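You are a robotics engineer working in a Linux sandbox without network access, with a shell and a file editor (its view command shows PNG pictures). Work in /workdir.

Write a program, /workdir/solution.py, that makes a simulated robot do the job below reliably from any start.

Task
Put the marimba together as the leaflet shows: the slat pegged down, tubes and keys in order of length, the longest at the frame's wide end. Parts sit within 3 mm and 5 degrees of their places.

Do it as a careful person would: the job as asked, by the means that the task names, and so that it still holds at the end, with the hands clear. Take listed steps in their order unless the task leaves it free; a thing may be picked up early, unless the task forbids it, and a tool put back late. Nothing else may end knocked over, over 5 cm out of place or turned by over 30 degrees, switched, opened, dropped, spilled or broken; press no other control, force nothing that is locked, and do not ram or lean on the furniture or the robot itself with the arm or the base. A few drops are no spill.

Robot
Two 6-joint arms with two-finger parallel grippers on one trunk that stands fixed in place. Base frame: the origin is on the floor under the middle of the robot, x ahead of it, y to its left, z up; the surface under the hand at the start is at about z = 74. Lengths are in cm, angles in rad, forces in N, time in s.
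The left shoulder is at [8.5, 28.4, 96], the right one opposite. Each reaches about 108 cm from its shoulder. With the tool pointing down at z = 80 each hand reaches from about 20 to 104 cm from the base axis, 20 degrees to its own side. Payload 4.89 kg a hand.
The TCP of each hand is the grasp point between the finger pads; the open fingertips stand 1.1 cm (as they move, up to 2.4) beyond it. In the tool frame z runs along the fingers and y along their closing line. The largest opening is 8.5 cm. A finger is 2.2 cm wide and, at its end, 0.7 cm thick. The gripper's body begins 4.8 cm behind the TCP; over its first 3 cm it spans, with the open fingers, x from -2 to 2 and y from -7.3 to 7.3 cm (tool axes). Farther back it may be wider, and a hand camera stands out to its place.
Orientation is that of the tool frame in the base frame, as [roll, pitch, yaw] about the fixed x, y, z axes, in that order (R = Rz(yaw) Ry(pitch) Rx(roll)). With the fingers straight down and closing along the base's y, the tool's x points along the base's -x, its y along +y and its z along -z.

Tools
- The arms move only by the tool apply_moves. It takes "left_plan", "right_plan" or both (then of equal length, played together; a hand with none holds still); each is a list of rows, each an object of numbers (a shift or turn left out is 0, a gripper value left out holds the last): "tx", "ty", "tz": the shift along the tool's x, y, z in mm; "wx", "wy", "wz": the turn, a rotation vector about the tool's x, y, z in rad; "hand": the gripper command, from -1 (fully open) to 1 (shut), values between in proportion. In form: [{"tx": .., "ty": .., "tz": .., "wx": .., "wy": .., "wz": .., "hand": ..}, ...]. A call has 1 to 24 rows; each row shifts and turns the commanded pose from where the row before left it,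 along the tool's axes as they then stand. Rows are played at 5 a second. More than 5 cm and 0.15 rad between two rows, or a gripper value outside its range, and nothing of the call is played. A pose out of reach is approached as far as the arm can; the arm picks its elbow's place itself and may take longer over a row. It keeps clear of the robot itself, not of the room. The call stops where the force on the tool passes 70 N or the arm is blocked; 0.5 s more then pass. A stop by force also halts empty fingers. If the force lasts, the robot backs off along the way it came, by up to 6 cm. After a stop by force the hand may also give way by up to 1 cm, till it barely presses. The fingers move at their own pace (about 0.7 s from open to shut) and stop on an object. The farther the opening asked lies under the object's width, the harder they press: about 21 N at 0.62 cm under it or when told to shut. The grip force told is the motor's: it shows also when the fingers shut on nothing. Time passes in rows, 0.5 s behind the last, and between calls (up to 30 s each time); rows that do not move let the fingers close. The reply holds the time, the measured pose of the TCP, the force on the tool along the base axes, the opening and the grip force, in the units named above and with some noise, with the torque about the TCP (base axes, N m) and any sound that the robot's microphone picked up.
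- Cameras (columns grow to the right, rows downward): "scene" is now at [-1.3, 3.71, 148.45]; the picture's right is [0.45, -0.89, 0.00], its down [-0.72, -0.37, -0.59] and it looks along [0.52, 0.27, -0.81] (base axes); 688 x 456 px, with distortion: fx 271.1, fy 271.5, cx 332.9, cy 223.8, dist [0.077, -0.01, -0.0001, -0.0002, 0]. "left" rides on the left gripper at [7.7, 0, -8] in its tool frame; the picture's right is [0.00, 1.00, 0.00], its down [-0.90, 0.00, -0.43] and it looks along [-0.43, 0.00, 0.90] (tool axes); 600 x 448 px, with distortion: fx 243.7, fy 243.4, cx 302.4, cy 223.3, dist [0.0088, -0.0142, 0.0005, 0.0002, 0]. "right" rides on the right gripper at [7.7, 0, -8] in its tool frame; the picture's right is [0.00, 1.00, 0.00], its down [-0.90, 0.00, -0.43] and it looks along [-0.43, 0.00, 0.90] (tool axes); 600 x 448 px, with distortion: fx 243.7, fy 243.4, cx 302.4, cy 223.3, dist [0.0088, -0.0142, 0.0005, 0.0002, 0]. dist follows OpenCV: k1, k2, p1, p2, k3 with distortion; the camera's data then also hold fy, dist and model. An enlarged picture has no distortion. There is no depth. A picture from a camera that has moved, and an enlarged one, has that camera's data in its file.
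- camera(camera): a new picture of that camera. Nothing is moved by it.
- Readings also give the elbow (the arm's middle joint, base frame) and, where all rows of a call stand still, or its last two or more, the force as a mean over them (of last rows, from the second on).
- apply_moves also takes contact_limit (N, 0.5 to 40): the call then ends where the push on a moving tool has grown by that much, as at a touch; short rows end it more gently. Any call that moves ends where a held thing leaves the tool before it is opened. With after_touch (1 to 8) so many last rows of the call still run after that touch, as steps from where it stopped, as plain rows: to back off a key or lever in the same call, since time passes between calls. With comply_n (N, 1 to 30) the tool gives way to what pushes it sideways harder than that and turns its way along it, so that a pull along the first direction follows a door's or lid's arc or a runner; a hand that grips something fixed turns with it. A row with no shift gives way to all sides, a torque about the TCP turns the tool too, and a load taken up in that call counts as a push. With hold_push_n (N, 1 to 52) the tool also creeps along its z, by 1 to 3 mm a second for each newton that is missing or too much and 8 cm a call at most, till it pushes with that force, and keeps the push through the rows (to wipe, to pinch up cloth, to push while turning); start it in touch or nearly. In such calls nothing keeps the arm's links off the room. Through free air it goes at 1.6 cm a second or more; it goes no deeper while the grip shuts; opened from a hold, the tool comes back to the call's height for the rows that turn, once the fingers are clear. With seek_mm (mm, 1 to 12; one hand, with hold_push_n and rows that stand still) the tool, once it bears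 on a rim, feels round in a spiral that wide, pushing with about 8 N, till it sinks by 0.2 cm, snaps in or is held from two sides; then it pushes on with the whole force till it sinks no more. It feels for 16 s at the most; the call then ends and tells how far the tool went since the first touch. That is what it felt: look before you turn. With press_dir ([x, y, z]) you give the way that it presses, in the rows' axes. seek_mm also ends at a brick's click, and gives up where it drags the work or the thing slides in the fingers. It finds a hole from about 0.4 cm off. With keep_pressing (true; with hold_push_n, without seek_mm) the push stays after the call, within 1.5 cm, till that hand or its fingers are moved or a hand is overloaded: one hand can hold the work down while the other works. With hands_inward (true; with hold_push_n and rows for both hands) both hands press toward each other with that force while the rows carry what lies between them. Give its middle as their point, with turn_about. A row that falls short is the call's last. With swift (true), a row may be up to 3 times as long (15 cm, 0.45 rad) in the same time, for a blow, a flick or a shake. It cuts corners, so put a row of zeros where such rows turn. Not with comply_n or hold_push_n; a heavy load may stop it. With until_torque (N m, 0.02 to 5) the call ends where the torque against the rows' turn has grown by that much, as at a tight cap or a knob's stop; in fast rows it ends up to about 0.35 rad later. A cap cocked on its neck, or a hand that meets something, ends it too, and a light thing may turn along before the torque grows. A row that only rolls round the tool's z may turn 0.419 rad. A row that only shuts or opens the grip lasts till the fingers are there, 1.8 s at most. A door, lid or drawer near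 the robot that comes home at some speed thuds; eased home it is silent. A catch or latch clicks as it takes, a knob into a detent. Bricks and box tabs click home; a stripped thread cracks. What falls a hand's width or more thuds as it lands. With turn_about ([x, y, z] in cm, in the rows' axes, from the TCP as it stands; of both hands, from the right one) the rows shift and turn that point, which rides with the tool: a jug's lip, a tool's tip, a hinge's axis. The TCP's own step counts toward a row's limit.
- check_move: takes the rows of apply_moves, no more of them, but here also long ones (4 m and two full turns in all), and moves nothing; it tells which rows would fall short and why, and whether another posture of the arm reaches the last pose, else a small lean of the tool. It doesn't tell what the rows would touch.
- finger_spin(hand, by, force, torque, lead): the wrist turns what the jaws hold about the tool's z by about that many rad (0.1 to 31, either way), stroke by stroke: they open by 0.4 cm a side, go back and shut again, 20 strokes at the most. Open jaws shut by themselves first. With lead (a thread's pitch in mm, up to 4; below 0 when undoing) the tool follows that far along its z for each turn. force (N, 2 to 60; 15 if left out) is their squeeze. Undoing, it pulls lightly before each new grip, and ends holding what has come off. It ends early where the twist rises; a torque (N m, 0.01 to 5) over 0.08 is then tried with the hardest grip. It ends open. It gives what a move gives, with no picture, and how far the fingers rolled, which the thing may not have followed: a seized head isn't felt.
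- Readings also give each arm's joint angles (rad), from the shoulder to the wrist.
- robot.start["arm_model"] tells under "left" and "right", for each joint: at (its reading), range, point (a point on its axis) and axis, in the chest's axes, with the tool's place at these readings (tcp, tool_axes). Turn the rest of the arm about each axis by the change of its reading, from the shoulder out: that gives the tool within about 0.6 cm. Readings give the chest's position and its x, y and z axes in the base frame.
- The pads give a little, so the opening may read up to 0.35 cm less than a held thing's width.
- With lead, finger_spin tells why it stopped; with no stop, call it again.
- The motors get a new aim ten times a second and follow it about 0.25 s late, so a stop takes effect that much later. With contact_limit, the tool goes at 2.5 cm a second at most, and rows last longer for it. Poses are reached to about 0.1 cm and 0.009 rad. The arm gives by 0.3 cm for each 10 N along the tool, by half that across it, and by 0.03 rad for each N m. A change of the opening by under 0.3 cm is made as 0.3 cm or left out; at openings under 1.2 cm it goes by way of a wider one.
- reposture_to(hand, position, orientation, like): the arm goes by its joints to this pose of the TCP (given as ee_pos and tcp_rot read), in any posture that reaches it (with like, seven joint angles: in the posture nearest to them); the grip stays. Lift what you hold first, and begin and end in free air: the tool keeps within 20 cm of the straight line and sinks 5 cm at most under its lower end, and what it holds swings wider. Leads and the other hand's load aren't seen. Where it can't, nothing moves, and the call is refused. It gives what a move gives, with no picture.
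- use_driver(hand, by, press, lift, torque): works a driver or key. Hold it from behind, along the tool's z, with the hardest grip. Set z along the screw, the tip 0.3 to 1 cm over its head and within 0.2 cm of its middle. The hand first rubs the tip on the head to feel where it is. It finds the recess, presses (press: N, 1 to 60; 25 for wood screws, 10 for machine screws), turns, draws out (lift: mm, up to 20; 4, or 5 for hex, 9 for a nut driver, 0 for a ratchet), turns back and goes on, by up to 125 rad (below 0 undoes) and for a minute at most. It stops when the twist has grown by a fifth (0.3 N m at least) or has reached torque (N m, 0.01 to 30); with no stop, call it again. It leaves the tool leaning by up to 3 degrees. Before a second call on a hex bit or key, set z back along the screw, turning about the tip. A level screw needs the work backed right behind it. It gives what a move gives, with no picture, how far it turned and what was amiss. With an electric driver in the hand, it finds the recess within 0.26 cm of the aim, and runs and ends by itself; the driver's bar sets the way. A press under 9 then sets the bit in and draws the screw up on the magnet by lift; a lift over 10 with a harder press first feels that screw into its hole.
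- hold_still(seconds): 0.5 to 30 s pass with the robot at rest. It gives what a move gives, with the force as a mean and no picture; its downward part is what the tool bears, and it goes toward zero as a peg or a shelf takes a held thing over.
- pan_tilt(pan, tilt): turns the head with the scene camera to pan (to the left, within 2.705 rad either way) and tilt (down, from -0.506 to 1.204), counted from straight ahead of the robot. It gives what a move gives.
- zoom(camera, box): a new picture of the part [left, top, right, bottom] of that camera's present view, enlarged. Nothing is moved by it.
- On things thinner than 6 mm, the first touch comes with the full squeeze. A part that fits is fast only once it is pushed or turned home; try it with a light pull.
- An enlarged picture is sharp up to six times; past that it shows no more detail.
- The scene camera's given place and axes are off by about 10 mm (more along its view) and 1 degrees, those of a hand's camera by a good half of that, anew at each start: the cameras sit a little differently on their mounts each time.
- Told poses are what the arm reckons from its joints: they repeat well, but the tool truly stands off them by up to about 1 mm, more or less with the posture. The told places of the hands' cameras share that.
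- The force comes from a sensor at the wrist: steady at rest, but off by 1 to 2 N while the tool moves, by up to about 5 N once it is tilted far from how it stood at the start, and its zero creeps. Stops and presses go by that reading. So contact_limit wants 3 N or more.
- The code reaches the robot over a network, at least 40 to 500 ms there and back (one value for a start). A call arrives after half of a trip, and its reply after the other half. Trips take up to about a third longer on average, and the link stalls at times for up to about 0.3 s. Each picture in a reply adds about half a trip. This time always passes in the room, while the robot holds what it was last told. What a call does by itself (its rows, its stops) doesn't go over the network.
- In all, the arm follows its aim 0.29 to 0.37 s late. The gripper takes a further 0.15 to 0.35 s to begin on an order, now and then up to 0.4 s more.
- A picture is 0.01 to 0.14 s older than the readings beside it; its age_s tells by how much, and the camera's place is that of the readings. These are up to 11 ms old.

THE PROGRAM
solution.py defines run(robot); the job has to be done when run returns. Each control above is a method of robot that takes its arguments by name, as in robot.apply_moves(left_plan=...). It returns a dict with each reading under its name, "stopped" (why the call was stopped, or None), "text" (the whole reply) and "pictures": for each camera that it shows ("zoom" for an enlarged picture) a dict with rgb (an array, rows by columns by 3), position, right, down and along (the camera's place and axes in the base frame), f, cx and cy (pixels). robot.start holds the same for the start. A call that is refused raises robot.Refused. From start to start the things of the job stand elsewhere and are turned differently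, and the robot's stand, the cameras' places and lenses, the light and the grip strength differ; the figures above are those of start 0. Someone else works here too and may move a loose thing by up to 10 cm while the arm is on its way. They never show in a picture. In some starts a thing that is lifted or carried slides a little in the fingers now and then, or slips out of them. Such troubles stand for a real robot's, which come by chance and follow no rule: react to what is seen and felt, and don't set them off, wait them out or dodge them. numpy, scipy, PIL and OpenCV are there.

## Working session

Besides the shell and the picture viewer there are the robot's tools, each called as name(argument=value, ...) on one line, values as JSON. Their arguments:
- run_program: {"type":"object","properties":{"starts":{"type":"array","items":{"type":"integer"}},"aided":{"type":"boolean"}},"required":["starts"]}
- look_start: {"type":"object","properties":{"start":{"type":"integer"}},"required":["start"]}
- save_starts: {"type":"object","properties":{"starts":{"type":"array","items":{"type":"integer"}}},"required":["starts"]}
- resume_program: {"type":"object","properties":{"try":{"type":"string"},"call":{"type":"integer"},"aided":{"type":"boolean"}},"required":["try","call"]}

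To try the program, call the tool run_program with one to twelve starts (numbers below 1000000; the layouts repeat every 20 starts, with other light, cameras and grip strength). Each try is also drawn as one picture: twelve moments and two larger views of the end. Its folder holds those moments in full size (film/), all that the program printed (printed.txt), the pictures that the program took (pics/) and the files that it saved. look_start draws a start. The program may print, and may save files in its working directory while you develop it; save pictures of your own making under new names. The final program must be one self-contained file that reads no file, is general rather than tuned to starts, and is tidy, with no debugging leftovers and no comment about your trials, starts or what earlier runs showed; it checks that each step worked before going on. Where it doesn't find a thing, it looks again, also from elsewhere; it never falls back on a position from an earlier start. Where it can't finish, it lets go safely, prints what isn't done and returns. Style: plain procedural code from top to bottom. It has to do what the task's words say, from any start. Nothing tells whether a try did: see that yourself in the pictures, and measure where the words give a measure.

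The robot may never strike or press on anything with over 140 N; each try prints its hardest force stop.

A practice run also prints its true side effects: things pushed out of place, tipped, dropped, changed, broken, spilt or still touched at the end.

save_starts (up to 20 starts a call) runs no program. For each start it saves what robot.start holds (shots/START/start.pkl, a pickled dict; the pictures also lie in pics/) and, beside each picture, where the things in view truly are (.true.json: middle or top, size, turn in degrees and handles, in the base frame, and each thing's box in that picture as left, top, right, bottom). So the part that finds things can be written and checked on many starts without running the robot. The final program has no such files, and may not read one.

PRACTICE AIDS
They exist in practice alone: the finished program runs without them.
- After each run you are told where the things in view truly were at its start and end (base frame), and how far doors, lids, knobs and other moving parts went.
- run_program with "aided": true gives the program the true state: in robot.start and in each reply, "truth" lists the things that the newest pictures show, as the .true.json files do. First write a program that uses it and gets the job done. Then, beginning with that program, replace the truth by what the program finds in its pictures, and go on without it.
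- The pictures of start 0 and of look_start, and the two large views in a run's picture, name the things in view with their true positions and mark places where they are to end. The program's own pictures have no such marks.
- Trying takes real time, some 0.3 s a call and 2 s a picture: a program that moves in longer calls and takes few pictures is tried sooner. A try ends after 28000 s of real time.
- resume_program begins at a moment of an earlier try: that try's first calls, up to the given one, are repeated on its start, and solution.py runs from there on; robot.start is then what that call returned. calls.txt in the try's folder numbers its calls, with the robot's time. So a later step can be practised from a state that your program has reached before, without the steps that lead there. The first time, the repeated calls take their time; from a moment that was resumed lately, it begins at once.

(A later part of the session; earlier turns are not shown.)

run_program(starts=[2], aided=true)

```text
start 2: the program ran to its end; ended at 1159 s after 477 calls; force stops 0; side effects: none; picture: runs/009_start2/film.png
truly, at the start (base frame, cm): marimba frame middle [62.1, 16.3, 81.7], turned -83.0 degrees; tube slat middle [44.7, 15.5, 74.4], turned -94.0 degrees; slat peg middle [55.2, -17.0, 76.1], turned 151.0 degrees; slat peg middle [48.2, -30.6, 76.1], turned 95.0 degrees; longest bamboo tube middle [44.5, -12.9, 79.8], turned -62.0 degrees; longest marimba key middle [65.6, 53.0, 74.5], turned 0.0 degrees; second longest bamboo tube middle [44.6, 57.9, 79.3], turned 4.0 degrees; second longest marimba key middle [52.7, 57.3, 74.5], turned -178.0 degrees; third longest bamboo tube middle [52.3, -9.6, 78.9], turned -44.0 degrees; third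 longest marimba key middle [81.6, 51.4, 74.5], turned -84.0 degrees; middle bamboo tube middle [41.5, 40.6, 78.4], turned -99.0 degrees; middle marimba key middle [66.8, -20.7, 74.5], turned 5.0 degrees; third shortest bamboo tube middle [42.5, -31.3, 78.0], turned 155.0 degrees; third shortest marimba key middle [60.2, 51.1, 74.5], turned -3.0 degrees; second shortest bamboo tube middle [42.1, 47.4, 77.5], turned -157.0 degrees; second shortest marimba key middle [72.5, -14.8, 74.5], turned -2.0 degrees
truly, at the end (base frame, cm): marimba frame middle [62.2, 16.3, 81.7], turned -83.0 degrees; tube slat middle [62.2, 16.3, 84.9], turned -83.0 degrees; slat peg middle [59.9, 34.5, 84.9], turned -141.0 degrees; slat peg middle [64.5, -2.0, 84.9], turned 86.0 degrees; longest bamboo tube middle [60.5, 30.6, 81.4], turned 80.0 degrees; longest marimba key middle [60.4, 30.6, 88.2], turned -83.0 degrees; second longest bamboo tube middle [61.1, 25.7, 81.8], turned -119.0 degrees; second longest marimba key middle [61.0, 25.7, 88.2], turned 97.0 degrees; third longest bamboo tube middle [61.6, 21.0, 82.3], turned -97.0 degrees; third longest marimba key middle [61.6, 21.0, 88.2], turned -83.0 degrees; middle bamboo tube middle [62.2, 16.2, 82.7], turned -167.0 degrees; middle marimba key middle [62.2, 16.3, 88.2], turned -83.0 degrees; third shortest bamboo tube middle [62.8, 11.5, 83.2], turned -154.0 degrees; third shortest marimba key middle [62.8, 11.4, 88.2], turned -83.0 degrees; second shortest bamboo tube middle [63.4, 6.8, 83.6], turned 121.0 degrees; second shortest marimba key middle [63.4, 6.8, 88.2], turned -82.0 degrees
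```

```bash
cd /workdir; ls dev runs; wc -l dev/p*.py
```

```text
dev:
base.py
build.sh
col.py
devhooks.py
ed.py
g1.py
g2.py
g3.py
g4.py
g5.py
geo.py
lg.sh
off.py
p1_model.py
p2_vision.py
p3_motion.py
p4_watch.py
p5_plan.py
p6_job.py
par.pkl
par3.pkl
t1.py
t2.py
t3.py
t4.py
t5.py
vw.py

runs:
002_start1
003_start2
004_start2
005_start2
006_start2
007_start0
007_start13
007_start17
007_start18
007_start2
007_start5
008_start2
009_start2
  329 dev/p1_model.py
  424 dev/p2_vision.py
  210 dev/p3_motion.py
  176 dev/p4_watch.py
  122 dev/p5_plan.py
  379 dev/p6_job.py
 1640 total
```

```bash
cd /workdir/dev; cat p1_model.py p2_vision.py
```

```text
"""Assemble the marimba in the leaflet's order: slat, pegs, tubes, keys.

Each thing is a dict with a kind, a rank (0 is the longest) and a 4 x 4 pose. Its shape is a list
of prisms, from which come both the edges that are fitted to the hand cameras' pictures and the
points that the gripper has to stay clear of. Lengths are in cm, angles in rad.
"""
from functools import lru_cache

import cv2
import numpy as np
from scipy.ndimage import gaussian_filter1d
from scipy.spatial import ConvexHull, cKDTree
from scipy.spatial.transform import Rotation

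HANDS = ("left", "right")
TABLE = 74.0
CAMERA_IN_TOOL = (7.69, 0.0, -7.96)

PITCH = 4.8
PEG_HOLE = 18.4
CROSSBAR_TOP = 10.5
FELT_TOP = 13.7
PIN_TOP = 15.4
SLAT_THICK = 0.8
KEY_THICK = 1.0
PEG_SHAFT = 2.5
PEG_LONG = 4.2
TUBE_NECK = 1.8
LEAFLET_WIDE = 42.0
LEAFLET_DEEP = 22.0
LEAFLET_HIGH = 31.0

COUNT = {"frame": 1, "slat": 1, "block": 1, "peg": 2, "tube": 7, "key": 7}
STUFF = {"frame": "frame", "slat": "beech", "block": "beech", "peg": "red", "tube": "bamboo",
         "key": "dark"}
BARS = ("slat", "key")
WIDTH = {"slat": 4.2, "key": 3.0, "tube": 3.0, "peg": 1.6}
AREA = ((5.0, 115.0), (-70.0, 110.0))

FLAT = np.array([1.0, 1.0, 0, 0, 0, 0.1])
LOOSE = np.array([1.0, 1.0, 0.7, 0.1, 0.1, 0.1])

state = {}


class Stuck(Exception):
    """The job cannot go on."""


# ---------------------------------------------------------------- poses

def shift(x=0.0, y=0.0, z=0.0):
    pose = np.eye(4)
    pose[:3, 3] = x, y, z
    return pose


def turn(x=0.0, y=0.0, z=0.0):
    pose = np.eye(4)
    pose[:3, :3] = cv2.Rodrigues(np.array([x, y, z], float))[0]
    return pose


def inverse(pose):
    return np.linalg.inv(pose)


def carry(pose, points):
    return np.asarray(points, float) @ pose[:3, :3].T + pose[:3, 3]


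def turn_of(pose):
    return Rotation.from_matrix(pose[:3, :3]).as_rotvec()


def heading(pose):
    return np.arctan2(-pose[0, 1], pose[1, 1])


def lean(pose):
    return np.arccos(np.clip(abs(pose[2, 2]), 0, 1))


def levelled(pose):
    return shift(*pose[:2, 3], TABLE) @ turn(z=heading(pose))


def wrap(angle):
    return (angle + np.pi) % (2 * np.pi) - np.pi


def unit(vectors):
    return vectors / np.maximum(np.linalg.norm(vectors, axis=-1, keepdims=True), 1e-9)


# ---------------------------------------------------------------- shapes

def key_length(rank):
    return 21.0 - 1.05 * rank


def tube_length(rank):
    return 11.6 - 0.9 * rank


def station(rank):
    """Place of a tube or key along the frame, whose x points to the narrow end."""
    return PITCH * (rank - 3)


def rail_offset(x):
    return 5.7 - 0.0625 * x


def lying_pose(kind, rank):
    """How a peg or a tube rests on its side, its top toward x."""
    if kind == "peg":
        return shift(-2.8, 0, TABLE + 0.8) @ turn(y=np.pi / 2)
    return shift(-tube_length(rank) / 2, 0, TABLE + 1.48) @ turn(y=np.pi / 2 - 0.3 / (tube_length(rank) - TUBE_NECK))


def prism(stuff, x, y, half, low, high, angle=0.0, hole=False, rounded=False):
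    """A box (two half sizes) or a cylinder (one radius) with its outline and outward normals."""
    if len(half) == 1:
        around = np.linspace(0, 2 * np.pi, 32 if half[0] > 0.35 else 12, endpoint=False)
        normal = np.c_[np.cos(around), np.sin(around), 0 * around]
        rim, share = half[0] * normal, np.full(len(around), 1.5 / len(around))
    else:
        rim, normal, share = [], [], []
        for axis in (0, 1):
            count = int(np.clip(half[1 - axis] * 4, 3, 50))
            for side in (-1, 1):
                for along in (np.arange(count) + 1) / (count + 1) * 2 - 1:
                    normal.append(side * np.eye(3)[axis])
                    rim.append(half[axis] * normal[-1] + along * half[1 - axis] * np.eye(3)[1 - axis])
                    share.append(1 / count)
    return {"stuff": stuff, "pose": shift(x, y) @ turn(z=angle), "half": half, "low": low,
            "high": high, "hole": hole, "rounded": rounded, "rim": np.array(rim), "share": np.array(share),
            "normal": np.array(normal) * (-1 if hole else 1)}


@lru_cache(maxsize=None)
def shape(kind, rank):
    """The prisms of a thing; its origin is the middle of its underside."""
    if kind == "frame":
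        parts = []
        for side in (-1, 1):
            y, angle = side * rail_offset(0), side * (rail_offset(1) - rail_offset(0))
            x = side * PEG_HOLE
            parts += [prism("wood", 0, y, (20, 0.44), 11.3, 13.44, angle),
                      prism("felt", 0, y, (17, 0.41), 13.44, FELT_TOP, angle),
                      prism("wood", x, 0, (1.1, rail_offset(x) - 0.7), 8.5, CROSSBAR_TOP),
                      prism("wood", x, 0, (0.42,), 8.5, CROSSBAR_TOP, hole=True),
                      prism("wood", x, 0, (0.94, rail_offset(x) + 2.45), 0, 1.05),
                      prism("wood", 0, y, (17.6, 0.37), 2.0, 3.2, angle)]
            parts += [prism("wood", x, way * rail_offset(x), (0.8, 0.67), 1.05, 11.3) for way in (-1, 1)]
            parts += [prism("brass", station(i), side * rail_offset(station(i)), (0.19,), FELT_TOP,
                            PIN_TOP - 0.15) for i in range(7)]
        return parts
    if kind == "slat":
        return ([prism("beech", 0, 0, (19.48, 2.08), 0, SLAT_THICK)]
                + [prism("beech", station(i), 0, (1.59,), 0, SLAT_THICK, hole=True) for i in range(7)]
                + [prism("beech", side * PEG_HOLE, 0, (0.42,), 0, SLAT_THICK, hole=True)
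                   for side in (-1, 1)])
    if kind == "key":
        return ([prism("dark", 0, 0, (key_length(rank) / 2 - 0.02, 1.49), 0, KEY_THICK)]
                + [prism("dark", side * rail_offset(station(rank)), 0, (0.32,), 0, KEY_THICK, hole=True)
                   for side in (-1, 1)])
    if kind == "tube":
        top = tube_length(rank)
        return [prism("cane", 0, 0, (1.47,), 0, top),
                prism("cane", 0, 0, (1.79,), top - TUBE_NECK, top - 1.5),
                prism("cane", 0, 0, (1.15,), 0, top, hole=True)]
    if kind == "peg":
        return [prism("paint", 0, 0, (0.37,), 0.2, PEG_SHAFT + 0.15, rounded=True),
                prism("paint", 0, 0, (0.77,), PEG_SHAFT + 0.1, PEG_LONG - 0.3, rounded=True),
                prism("paint", 0, 0, (0.6,), PEG_LONG - 0.9, PEG_LONG)]
    return [prism("beech", 0, 0, (4.0, 1.8), 0, 2.75)]


@lru_cache(maxsize=None)
def skin(kind, rank):
    """Points on the outside of a thing, in its own axes."""
    if kind == "leaflet":
        across, up = (g.ravel() for g in np.meshgrid(np.linspace(-0.5, 0.5, 30), np.linspace(-1, 1, 61)))
        return np.c_[(up + 1) * LEAFLET_DEEP / 2, across * LEAFLET_WIDE, (1 - abs(up)) * LEAFLET_HIGH]
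    points = []
    for part in shape(kind, rank):
        if not part["hole"]:
            for z in np.linspace(part["low"], part["high"], int(part["high"] - part["low"]) + 2):
                points.append(carry(part["pose"], part["rim"][::3 - len(part["half"])] + (0, 0, z)))
            if min(part["half"]) > 1:
                points.append(carry(part["pose"], part["rim"][::2] * (0.9, 0.2, 1) + (0, 0, part["high"])))
    return np.vstack(points)


def skin_of(thing):
    return carry(thing["pose"], skin(thing["kind"], thing["rank"]))


def middle_of(thing):
    points = skin(thing["kind"], thing["rank"])
    return carry(thing["pose"], (points.min(0) + points.max(0)) / 2)


def new_thing(kind, rank, pose):
    return {"kind": kind, "rank": rank, "pose": pose, "seat": None, "leeway": FLAT, "failed": []}


def things_of(kind):
    return [thing for thing in state["things"] if thing["kind"] == kind]


def all_but(*left_out):
    return [thing for thing in state["things"] if all(thing is not other for other in left_out)]


def riders():
    """The things that have been put in their places on the frame."""
    return [thing for thing in state["things"] if thing["seat"] is not None]


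def members(thing):
    """The thing, and for the frame also what rides on it."""
    if thing["kind"] != "frame":
        return [thing]
    return [thing] + [{**rider, "pose": thing["pose"] @ rider["seat"]} for rider in riders()]


def outline(thing, eye):
    """The thing's edges that face the eye: points, tangents, outward directions and wall heights."""
    rows, stuffs = [], []
    for part in shape(thing["kind"], thing["rank"]):
        pose = thing["pose"] @ part["pose"]
        local_eye, normal, up = carry(inverse(pose), eye), part["normal"], np.array([0, 0, 1.0])
        wall_seen = ((local_eye - part["rim"]) * normal).sum(1) > 0
        height = part["high"] - part["low"]
        pieces = []
        for z, way in ((part["high"], 1), (part["low"], -1)):
            face_seen = (local_eye[2] - z) * way > 0
            keep = wall_seen ^ face_seen if part["rounded"] else wall_seen | face_seen
            pieces.append((part["rim"][keep] + z * up, np.cross(up, normal[keep]), normal[keep] + way * up,
                           (wall_seen & face_seen)[keep, None] * -way * height * up, part["share"][keep]))
        away = np.hypot(*local_eye[:2])
        if len(part["half"]) == 1 and not part["hole"] and height > 1 and away > 1.2 * part["half"][0]:
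            count = int(max(5, height * 1.5))
            levels = np.linspace(part["low"], part["high"], count + 2)[1:-1, None]
            for side in (-1, 1):
                angle = np.arctan2(local_eye[1], local_eye[0]) + side * np.arccos(part["half"][0] / away)
                out = np.tile([np.cos(angle), np.sin(angle), 0], (count, 1))
                pieces.append((part["half"][0] * out + levels * up, 0 * out + up, out, 0 * out,
                               np.full(count, 0.6 / count)))
        axes = pose[:3, :3].T
        for points, tangent, out, wall, share in pieces:
            share = share * (0.1 if part["stuff"] == "brass" else 1)
            rows.append(np.c_[carry(pose, points), tangent @ axes, out @ axes, wall @ axes, share,
                              np.full(len(points), part["hole"])])
            stuffs += [part["stuff"]] * len(points)
    rows = np.vstack(rows)
    return {"point": rows[:, :3], "tangent": rows[:, 3:6], "out": rows[:, 6:9], "wall": rows[:, 9:12],
            "share": rows[:, 12], "hole": rows[:, 13] > 0, "stuff": np.array(stuffs)}


def crossing(part, start, way):
    """Distances along rays, given in a prism's axes, at which they enter and leave it."""
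    way = np.where(abs(way) < 1e-9, 1e-9, way)
    spans = [(np.array([[part["low"]], [part["high"]]]) - start[:, 2]) / way[:, 2]]
    if len(part["half"]) == 1:
        a, b = (way[:, :2] ** 2).sum(1), (way[:, :2] * start[:, :2]).sum(1)
        c = (start[:, :2] ** 2).sum(1) - (part["half"][0] - 0.01) ** 2
        root = np.sqrt(np.maximum(b * b - a * c, 0))
        spans.append(np.array([-b - root, -b + root]) / a)
    else:
        spans += [(np.array([[-half], [half]]) - start[:, i]) / way[:, i]
                  for i, half in enumerate(part["half"])]
    spans = np.array(spans)
    return np.maximum(spans.min(1).max(0), 0), spans.max(1).min(0)


def hidden(points, eye, things):
    """Which of the points one of the things hides from the eye."""
    result = np.zeros(len(points), bool)
    way = unit(eye - points)
    for thing in things:
        if thing["kind"] == "leaflet":
            continue
        size = np.linalg.norm(np.ptp(skin(thing["kind"], thing["rank"]), axis=0)) / 2
        near = np.flatnonzero(np.linalg.norm(np.cross(middle_of(thing) - points, way), axis=1) < size + 0.1)
        parts = shape(thing["kind"], thing["rank"])
        back = inverse(thing["pose"])
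        start, ray = carry(back, points[near]), way[near] @ thing["pose"][:3, :3]
        for part in parts if len(near) else ():
            if part["hole"]:
                continue
            axes = part["pose"][:3, :3]
            enter, leave = crossing(part, (start - part["pose"][:3, 3]) @ axes, ray @ axes)
            hit = np.flatnonzero(leave - enter > 0.05)
            for hole in parts:
                if hole["hole"] and len(hit):
                    ends = start[hit] + ray[hit] * np.array([enter[hit], leave[hit]])[..., None]
                    apart = np.linalg.norm(ends[..., :2] - hole["pose"][:2, 3], axis=2).max(0)
                    hit = hit[apart > hole["half"][0] + 0.01]
            result[near[hit]] = True
    return result


# ---------------------------------------------------------------- gripper

def fingertip(opening):
    """How far the fingertips stand beyond the TCP."""
    return np.sqrt(5.75 ** 2 - (opening / 2 - 0.55) ** 2) - 3.32


@lru_cache(maxsize=None)
def gripper_corners(opening):
    """Corners of the gripper's convex pieces in the tool's axes: the fingers, then the palm."""
    y, tip = opening / 2, fingertip(opening)
    sections = [(1.1, [(y, tip), (y + 0.72, tip), (y + 0.72, tip - 3.8), (y, tip - 3.8)]),
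                (1.35, [(y + 0.5, tip - 1.3), (y + 1.35, tip - 1.3), (y + 3.15, tip - 4.7),
                        (y + 3.15, tip - 5.6), (y + 0.5, tip - 5.0)]),
                (2.0, [(y + 0.2, tip - 4.1), (y + 1.4, tip - 4.1), (y + 3.15, tip - 5.0), (6.7, -6.3),
                       (6.7, -9.5), (0.7, -7.6)])]
    pieces = [np.array([(way * half, side * a, b) for way in (-1, 1) for a, b in section])
              for half, section in sections for side in (-1, 1)]
    palm = [(a * x, b * y, z) for x, y, z in ((3.0, 2.0, -6.3), (3.8, 3.2, -7.5), (3.8, 4.2, -13))
            for a in (-1, 1) for b in (-1, 1)]
    return pieces + [np.array(palm)]


# ---------------------------------------------------------------- pictures

def ramp(values, zero, one):
    return np.clip((values - zero) / (one - zero), 0, 1)


def colour_maps(rgb, hand):
    """How much each pixel looks like each material, with the table's colour as the white point."""
    logs = np.log(cv2.GaussianBlur(rgb.astype(np.float32), (0, 0), 0.7) + 6)
    light, red, yellow = logs[..., 1], logs[..., 0] - logs[..., 1], logs[..., 1] - logs[..., 2]
    bright = light > np.percentile(light, 50)
    steps = np.arange(-0.1, 0.4, 0.005)
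    counts = np.histogram2d(red[bright], yellow[bright], [np.r_[steps, 0.4] - 0.0025] * 2)[0]
    (usual_red, usual_yellow), spread = state["white"].get(hand, ((0.06, 0.19), 0.06))
    counts = np.sqrt(cv2.GaussianBlur(counts, (0, 0), 2)) * np.exp(
        -((steps[:, None] - usual_red) ** 2 + (steps - usual_yellow) ** 2) / (2 * spread ** 2))
    white = steps[list(np.unravel_index(counts.argmax(), counts.shape))]
    state["white"].setdefault(hand, (white, 0.025))
    red, yellow = red - np.float32(white[0]), yellow - np.float32(white[1])
    tint = np.hypot(red, yellow)
    light = light - np.float32(np.percentile(light[tint <= max(0.03, tint.min())], 65))
    scarlet = ramp(red - yellow, 0.28, 0.42)
    felt = ramp(yellow - red, -0.02, 0.03) * ramp(yellow, 0.05, 0.11) * ramp(light, -1.0, -0.7)
    wood = ramp(red - yellow, -0.02, 0.04) * ramp(red, 0.13, 0.2) * (1 - scarlet)
    bamboo = ramp(yellow - 1.6 * red, 0.02, 0.08) * ramp(yellow, 0.1, 0.22)
< truncated lines 355-466 >
...          if (edge := match_edges(member, view, rest + [other for other in group if other is not member], width))]


def support(thing, views):
    """The share of the thing's visible edges that the pictures confirm, and how many points that is."""
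    edges = [edge for view in views for edge in edges_seen(thing, view, 2.0)]
    if not edges:
        return 0.0, 0
    share, trust, offset = (np.concatenate([edge[name] for edge in edges])
                            for name in ("share", "trust", "offset"))
    return float(share @ (trust * ramp(abs(offset), 1.8, 0.8)) / share.sum()), len(share)


def fit(things, views, leeways, widths=(5, 3, 2, 1.5), pivots=None, hands=()):
    """Move the things, and the camera mounts of the named hands, onto the edges seen.

    A leeway gives the expected size of the three shifts and three turns about the thing's pivot.
    """
    pivots = pivots or [shift(*middle_of(thing)) for thing in things]
    scale = np.concatenate(list(leeways) + [(0.5, 0.5, 0.5, 0.02, 0.02, 0.02)] * len(hands))
    total = np.zeros(len(scale))
    for width in widths:
        blocks, offsets, trusts = [], [], []
        for index, thing in enumerate(things):
            for view, edge in ((view, edge) for view in views for edge in edges_seen(thing, view, width)):
                moved = project(view, edge["point"][:, None] + 0.01 * np.eye(3)) - edge["pixel"][:, None]
                pull = 100 * (moved * edge["normal"][:, None]).sum(2)
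                movers = [(index, pivots[index], 1)]
                if view["hand"] in hands:
                    movers.append((len(things) + hands.index(view["hand"]), camera_of(view), -1))
                block = np.zeros((len(pull), len(scale)))
                for slot, pivot, sign in movers:
                    moment = np.cross(edge["point"] - pivot[:3, 3], pull)
                    block[:, 6 * slot:6 * slot + 6] = sign * np.c_[pull @ pivot[:3, :3], moment @ pivot[:3, :3]]
                blocks.append(block * scale)
                offsets.append(edge["offset"])
                trusts.append(edge["trust"])
        if not blocks:
            return
        matrix, offset, trust = np.vstack(blocks), np.concatenate(offsets), np.concatenate(trusts)
        step = np.zeros(len(scale))
        for tolerance in np.linspace(width, 0.3 * width, 6):
            weight = trust / (1 + ((offset - matrix @ step) / tolerance) ** 2)
            step = np.linalg.solve((matrix.T * weight) @ matrix + np.eye(len(scale)),
                                   matrix.T @ (weight * offset) - total)
        total += step
        changes = [shift(*row[:3]) @ turn(*row[3:]) for row in (step * scale).reshape(-1, 6)]
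        for thing, pivot, change in zip(things, pivots, changes):
            thing["pose"] = pivot @ change @ inverse(pivot) @ thing["pose"]
        for hand, change in zip(hands, changes[len(things):]):
            state["mount"][hand] = state["mount"][hand] @ change


# ---------------------------------------------------------------- finding things

CELL = 0.3


def ground_grid(z):
    x, y = np.meshgrid(np.arange(*AREA[0], CELL), np.arange(*AREA[1], CELL), indexing="ij")
    return np.stack([x, y, np.full(x.shape, z)], -1)


def top_view(views, names, z):
    """The named maps as seen from above on the level z, averaged over the views."""
    grid = ground_grid(z)
    sums, weights = 0, 1e-6
    for view in views:
        pixels = project(view, grid)
        distance = np.linalg.norm(grid - camera_of(view)[:3, 3], axis=2)
        weight = sample(free_pixels(view), pixels) * (30 / np.maximum(distance, 25)) ** 3
        sums = sums + weight * np.array([sample(view["maps"][name], pixels) for name in names])
        weights = weights + weight
    return (sums / weights).astype(np.float32)


def stencils(thing, levels):
    """For each level a filter that answers to the thing's plan: plus inside its edges, minus outside."""
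    edge = outline(thing, np.array([0, 0, 1e5]))
    out = unit(edge["out"][:, :2])
    share = edge["share"] * np.where(edge["hole"], 0.1, 1)
    if thing["kind"] == "frame":
        share = 1.0 * (edge["stuff"] == "wood") * ~edge["hole"]
    nearest = abs(edge["point"][:, 2:] - levels).argmin(1)
    half = np.ceil(abs(edge["point"][:, :2]).max(0) / CELL).astype(int) + 5
    filters = np.zeros((len(levels), *(2 * half + 1)), np.float32)
    for step in (-0.4, -0.3, 0.8, 1.1) if thing["kind"] == "frame" else (-0.45, -0.25, 0.35, 0.6):
        row, column = np.round((edge["point"][:, :2] + step * out) / CELL + half).astype(int).T
        np.add.at(filters, (nearest, row, column), -np.sign(step) * share / share.sum() / 4)
    return filters


def peaks(scores, least, slack):
    """(score, layer, row, column) of the local bests of each layer that are near the best of all layers."""
    window = np.ones((9, 9), np.uint8)
    overall = cv2.dilate(scores.max(0), window)
    found = []
    for layer, score in enumerate(scores):
        good = (score >= cv2.dilate(score, window)) & (score > least) & (score > overall - slack)
        found += [(score[row, column], layer, row, column) for row, column in np.argwhere(good)]
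    return sorted(found, reverse=True)


def cell_shift(row, column):
    return shift(AREA[0][0] + row * CELL, AREA[1][0] + column * CELL)


def cells_of(points):
    return tuple(np.clip(np.round((points[..., i] - low) / CELL), 0, (high - low) / CELL - 1).astype(int)
                 for i, (low, high) in enumerate(AREA))


def plan_guesses(kind, ranks, views, rest, angles):
    """Likely places of things that lie in the pose `rest`, turned by one of the angles."""
    if kind == "frame":
        levels = TABLE + np.array([0.5, 2.6, CROSSBAR_TOP - 0.9, FELT_TOP - 1.1])
    else:
        levels = skin_of(new_thing(kind, ranks[0], rest))[:, 2:].max(0) - (1.8 if kind == "tube" else 0.5)
    pictures = [np.subtract(*top_view(views, [STUFF[kind], "table"], level)) for level in levels]
    scores = np.zeros((len(ranks),) + pictures[0].shape, np.float32)
    turned = np.zeros(scores.shape)
    for layer, rank in enumerate(ranks):
        for angle in angles:
            filters = stencils(new_thing(kind, rank, turn(z=angle) @ rest), levels)
            score = sum(cv2.filter2D(picture, -1, stencil, borderType=cv2.BORDER_CONSTANT)
                        for picture, stencil in zip(pictures, filters))
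            turned[layer][score > scores[layer]] = angle
            np.maximum(scores[layer], score, out=scores[layer])
    return [new_thing(kind, ranks[layer], cell_shift(row, column) @ turn(z=turned[layer, row, column]) @ rest)
            for _, layer, row, column in peaks(scores, 0.15, 0.05)]


def mouth_guesses(ranks, views):
    """Likely places of upright tubes: a bright bamboo ring round a dark mouth."""
    radius = CELL * np.hypot(*np.mgrid[-6:7, -6:7])
    ring, mouth = ramp(abs(radius - 1.33), 0.25, 0.08), ramp(abs(radius - 0.8), 0.35, 0.2)
    ring, mouth = ring / ring.sum(), mouth / mouth.sum()
    scores = []
    for rank in ranks:
        light, bamboo = top_view(views, ["light", "bamboo"], TABLE + tube_length(rank))
        scores.append(cv2.filter2D(light, -1, ring - mouth) * ramp(cv2.filter2D(bamboo, -1, ring), 0.3, 0.7))
    return [new_thing("tube", ranks[layer], cell_shift(row, column) @ shift(z=TABLE))
            for _, layer, row, column in peaks(np.array(scores), 0.25, 0.25)]


def guesses(kind, views):
    """Batches of likely poses, each with its leeway: the usual way to rest first, then the rarer ones."""
    half_turn, full_turn = np.radians(np.arange(0, 180, 3)), np.radians(np.arange(0, 360, 3))
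    upright = shift(z=TABLE)
    if kind == "frame":
        yield [new_thing(kind, 0, guess["pose"] @ turn(z=angle))
               for guess in plan_guesses(kind, [0], views, upright, full_turn) for angle in (0, np.pi)], FLAT
    elif kind == "block":
        yield plan_guesses(kind, [0], views, upright, half_turn), FLAT
    elif kind == "peg":
        yield plan_guesses(kind, [0], views, upright, [0]), np.array([1, 1, 0.15, 0.03, 0.03, 0])
        yield plan_guesses(kind, [0], views, lying_pose(kind, 0), full_turn[::3]), FLAT * (1, 1, 0, 0, 0, 3)
        for rest, angles in ((shift(z=TABLE - 1), [0]), (lying_pose(kind, 0), full_turn[::3])):
            yield plan_guesses(kind, [0], views, raised(rest, CROSSBAR_TOP + 0.4), angles), LOOSE
    elif kind == "tube":
        yield mouth_guesses(missing_ranks(kind), views), FLAT * (1, 1, 0, 0, 0, 0)
        yield [guess for rank in missing_ranks(kind) for angles in (half_turn[::2], half_turn[::2] + np.pi)
               for guess in plan_guesses(kind, [rank], views, lying_pose(kind, rank), angles)[:3]], FLAT
    else:
        yield plan_guesses(kind, missing_ranks(kind), views, upright, half_turn), FLAT
        for height in (0.6, FELT_TOP + 1.2, CROSSBAR_TOP):
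            yield plan_guesses(kind, missing_ranks(kind), views, shift(z=TABLE + height), half_turn), LOOSE


def overlap(one, other):
    """Whether two things of a kind claim the same spot."""
    if one["kind"] == "peg":
        return np.linalg.norm(middle_of(one) - middle_of(other)) < 2.4
    apart = cKDTree(skin_of(other)).query(skin_of(one))[0]
    return np.linalg.norm(middle_of(one)[:2] - middle_of(other)[:2]) < 2.4 or np.mean(apart < 0.5) > 0.55


def missing_ranks(kind):
    if COUNT[kind] == 7:
        return [rank for rank in range(7) if all(thing["rank"] != rank for thing in things_of(kind))]
    return [0] if len(things_of(kind)) < COUNT[kind] else []


def is_new(guess):
    kind = guess["kind"]
    return guess["rank"] in missing_ranks(kind) and not any(overlap(guess, thing) for thing in things_of(kind))


def find(kind, views):
    """Add to the known things those of a kind that are missing and that the views show."""
    def accept(least):
        for share, guess in sorted(rated, key=lambda pair: -pair[0]):
            if share > least and is_new(guess):
                state["things"].append(guess)
                log("  found", kind, guess["rank"], share, middle_of(guess), lean(guess["pose"]), dev_error(guess))  #D

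    rated = []
    for batch, leeway in guesses(kind, views) if missing_ranks(kind) else ():
        if any(view["hand"] not in state["calibrated"] for view in views):
            leeway = np.maximum(leeway, (1, 1, 0.7, 0.01, 0.01, 0))
        for _, guess in zip(range(5 + 5 * len(missing_ranks(kind))), filter(is_new, batch)):
            close, guess["leeway"] = best_views(guess, views), leeway
            fit([guess], close, [leeway], (8, 6, 4, 2.5, 1.5))
            share, count = support(guess, close)
            rated.append((share * (count >= 25), guess))
            accept(0.88)
        accept(0.78)
        if not missing_ranks(kind):
            break
    accept(0.6)


def best_views(thing, views):
    """The four views that show the thing largest."""
    points = skin_of(thing)[::5]

    def size(view):
        seen = sample(free_pixels(view), project(view, points)[None]).mean()
        return seen / np.linalg.norm(middle_of(thing) - camera_of(view)[:3, 3])

    return sorted(views, key=size)[-4:]


def note_bare_table(view):
    pixels = project(view, ground_grid(TABLE))
    state["bare"] |= sample(cv2.erode(view["maps"]["table"] * free_pixels(view), None), pixels) > 0.7


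def find_leaflet(views):
    """The leaflet's foot is a wide strip of paper with bare table before it and at both its ends."""
    bare = cv2.morphologyEx(state["bare"].astype(np.float32), cv2.MORPH_CLOSE, np.ones((5, 5)))
    paper = top_view(views, ["paper"], TABLE + 0.5)[0] - bare
    x, y = CELL * np.mgrid[-85:86, -85:86]
    best = (0.7, None)
    for angle in np.radians(np.arange(-45, 46, 1.5)):
        back, across = x * np.cos(angle) + y * np.sin(angle), abs(y * np.cos(angle) - x * np.sin(angle))
        foot, beyond = abs(back - 1) < 1, across - LEAFLET_WIDE / 2
        zones = ((paper, foot & (beyond < 0)), (bare, (abs(back + 1) < 1) & (beyond < 0)),
                 (bare, foot & (abs(beyond - 1) < 1)))
        score = sum(cv2.filter2D(picture, -1, zone / zone.sum()) for picture, zone in zones) / 3
        if score.max() > best[0]:
            best = score.max(), cell_shift(*np.unravel_index(score.argmax(), score.shape)) @ turn(z=angle)
    if best[1] is not None:
        state["things"] = all_but(*things_of("leaflet")) + [new_thing("leaflet", 0, shift(z=TABLE) @ best[1])]


def fit_mount(hand, views):
    """Find how the camera truly sits on the hand from views of the frame and the slat."""
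    marks = things_of("frame") + things_of("slat")
    for mark in marks:
        mark["pose"], mark["leeway"] = levelled(mark["pose"]), FLAT
    for _ in range(2):
        rows, offsets = [], []
        for index, mark in enumerate(marks):
            for view in views:
                angles = heading(mark["pose"]) + np.radians(np.arange(-4, 4.1, 1))
                seen = [guess for guess in plan_guesses(mark["kind"], [0], [view], shift(z=TABLE), angles)
                        if np.linalg.norm(guess["pose"][:2, 3] - mark["pose"][:2, 3]) < 5]
                for x in (-12, 12) if seen else ():
                    spot = (x, 0, FELT_TOP - 1 if mark["kind"] == "frame" else SLAT_THICK / 2)
                    point, camera = carry(mark["pose"], spot), camera_of(view)
                    pull = 100 * (project(view, point + 0.01 * np.eye(3)) - project(view, point)).T
                    row = np.zeros((2, 12))
                    row[:, :3] = -0.6 * pull @ camera[:3, :3]
                    row[:, 3:6] = -0.01 * np.cross(point - camera[:3, 3], pull) @ camera[:3, :3]
                    row[:, 6 + 3 * index:8 + 3 * index] = 3 * pull[:, :2]
                    row[:, 8 + 3 * index] = 0.1 * np.cross(point - mark["pose"][:3, 3], pull)[:, 2]
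                    rows.append(row)
                    offsets.append(project(view, carry(seen[0]["pose"], spot)) - project(view, point))
        if not rows:
            return False
        matrix, offset, step = np.vstack(rows), np.concatenate(offsets), np.zeros(12)
        for tolerance in (30, 10, 5, 3, 2, 2):
            weight = 0.5 / (1 + ((offset - matrix @ step) / tolerance) ** 2)
            step = np.linalg.solve((matrix.T * weight) @ matrix + np.eye(12), matrix.T @ (weight * offset))
        state["mount"][hand] = state["mount"][hand] @ shift(*0.6 * step[:3]) @ turn(*0.01 * step[3:6])
        for mark, (x, y, angle) in zip(marks, step[6:].reshape(2, 3)):
            mark["pose"] = shift(3 * x, 3 * y) @ mark["pose"] @ turn(z=0.1 * angle)
    fit(marks, views, [FLAT] * len(marks), (6, 4, 3), hands=[hand])
    state["calibrated"].add(hand)
    fit(marks, views, [FLAT] * len(marks), (3, 2, 1.5, 1.5), hands=[hand])
    shares = [share for mark in marks for view in views
              for share, count in [support(mark, [view])] if count > 60]
    if len(shares) < len(views) or min(shares) < 0.45:
        state["calibrated"].discard(hand)
    return hand in state["calibrated"]
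```

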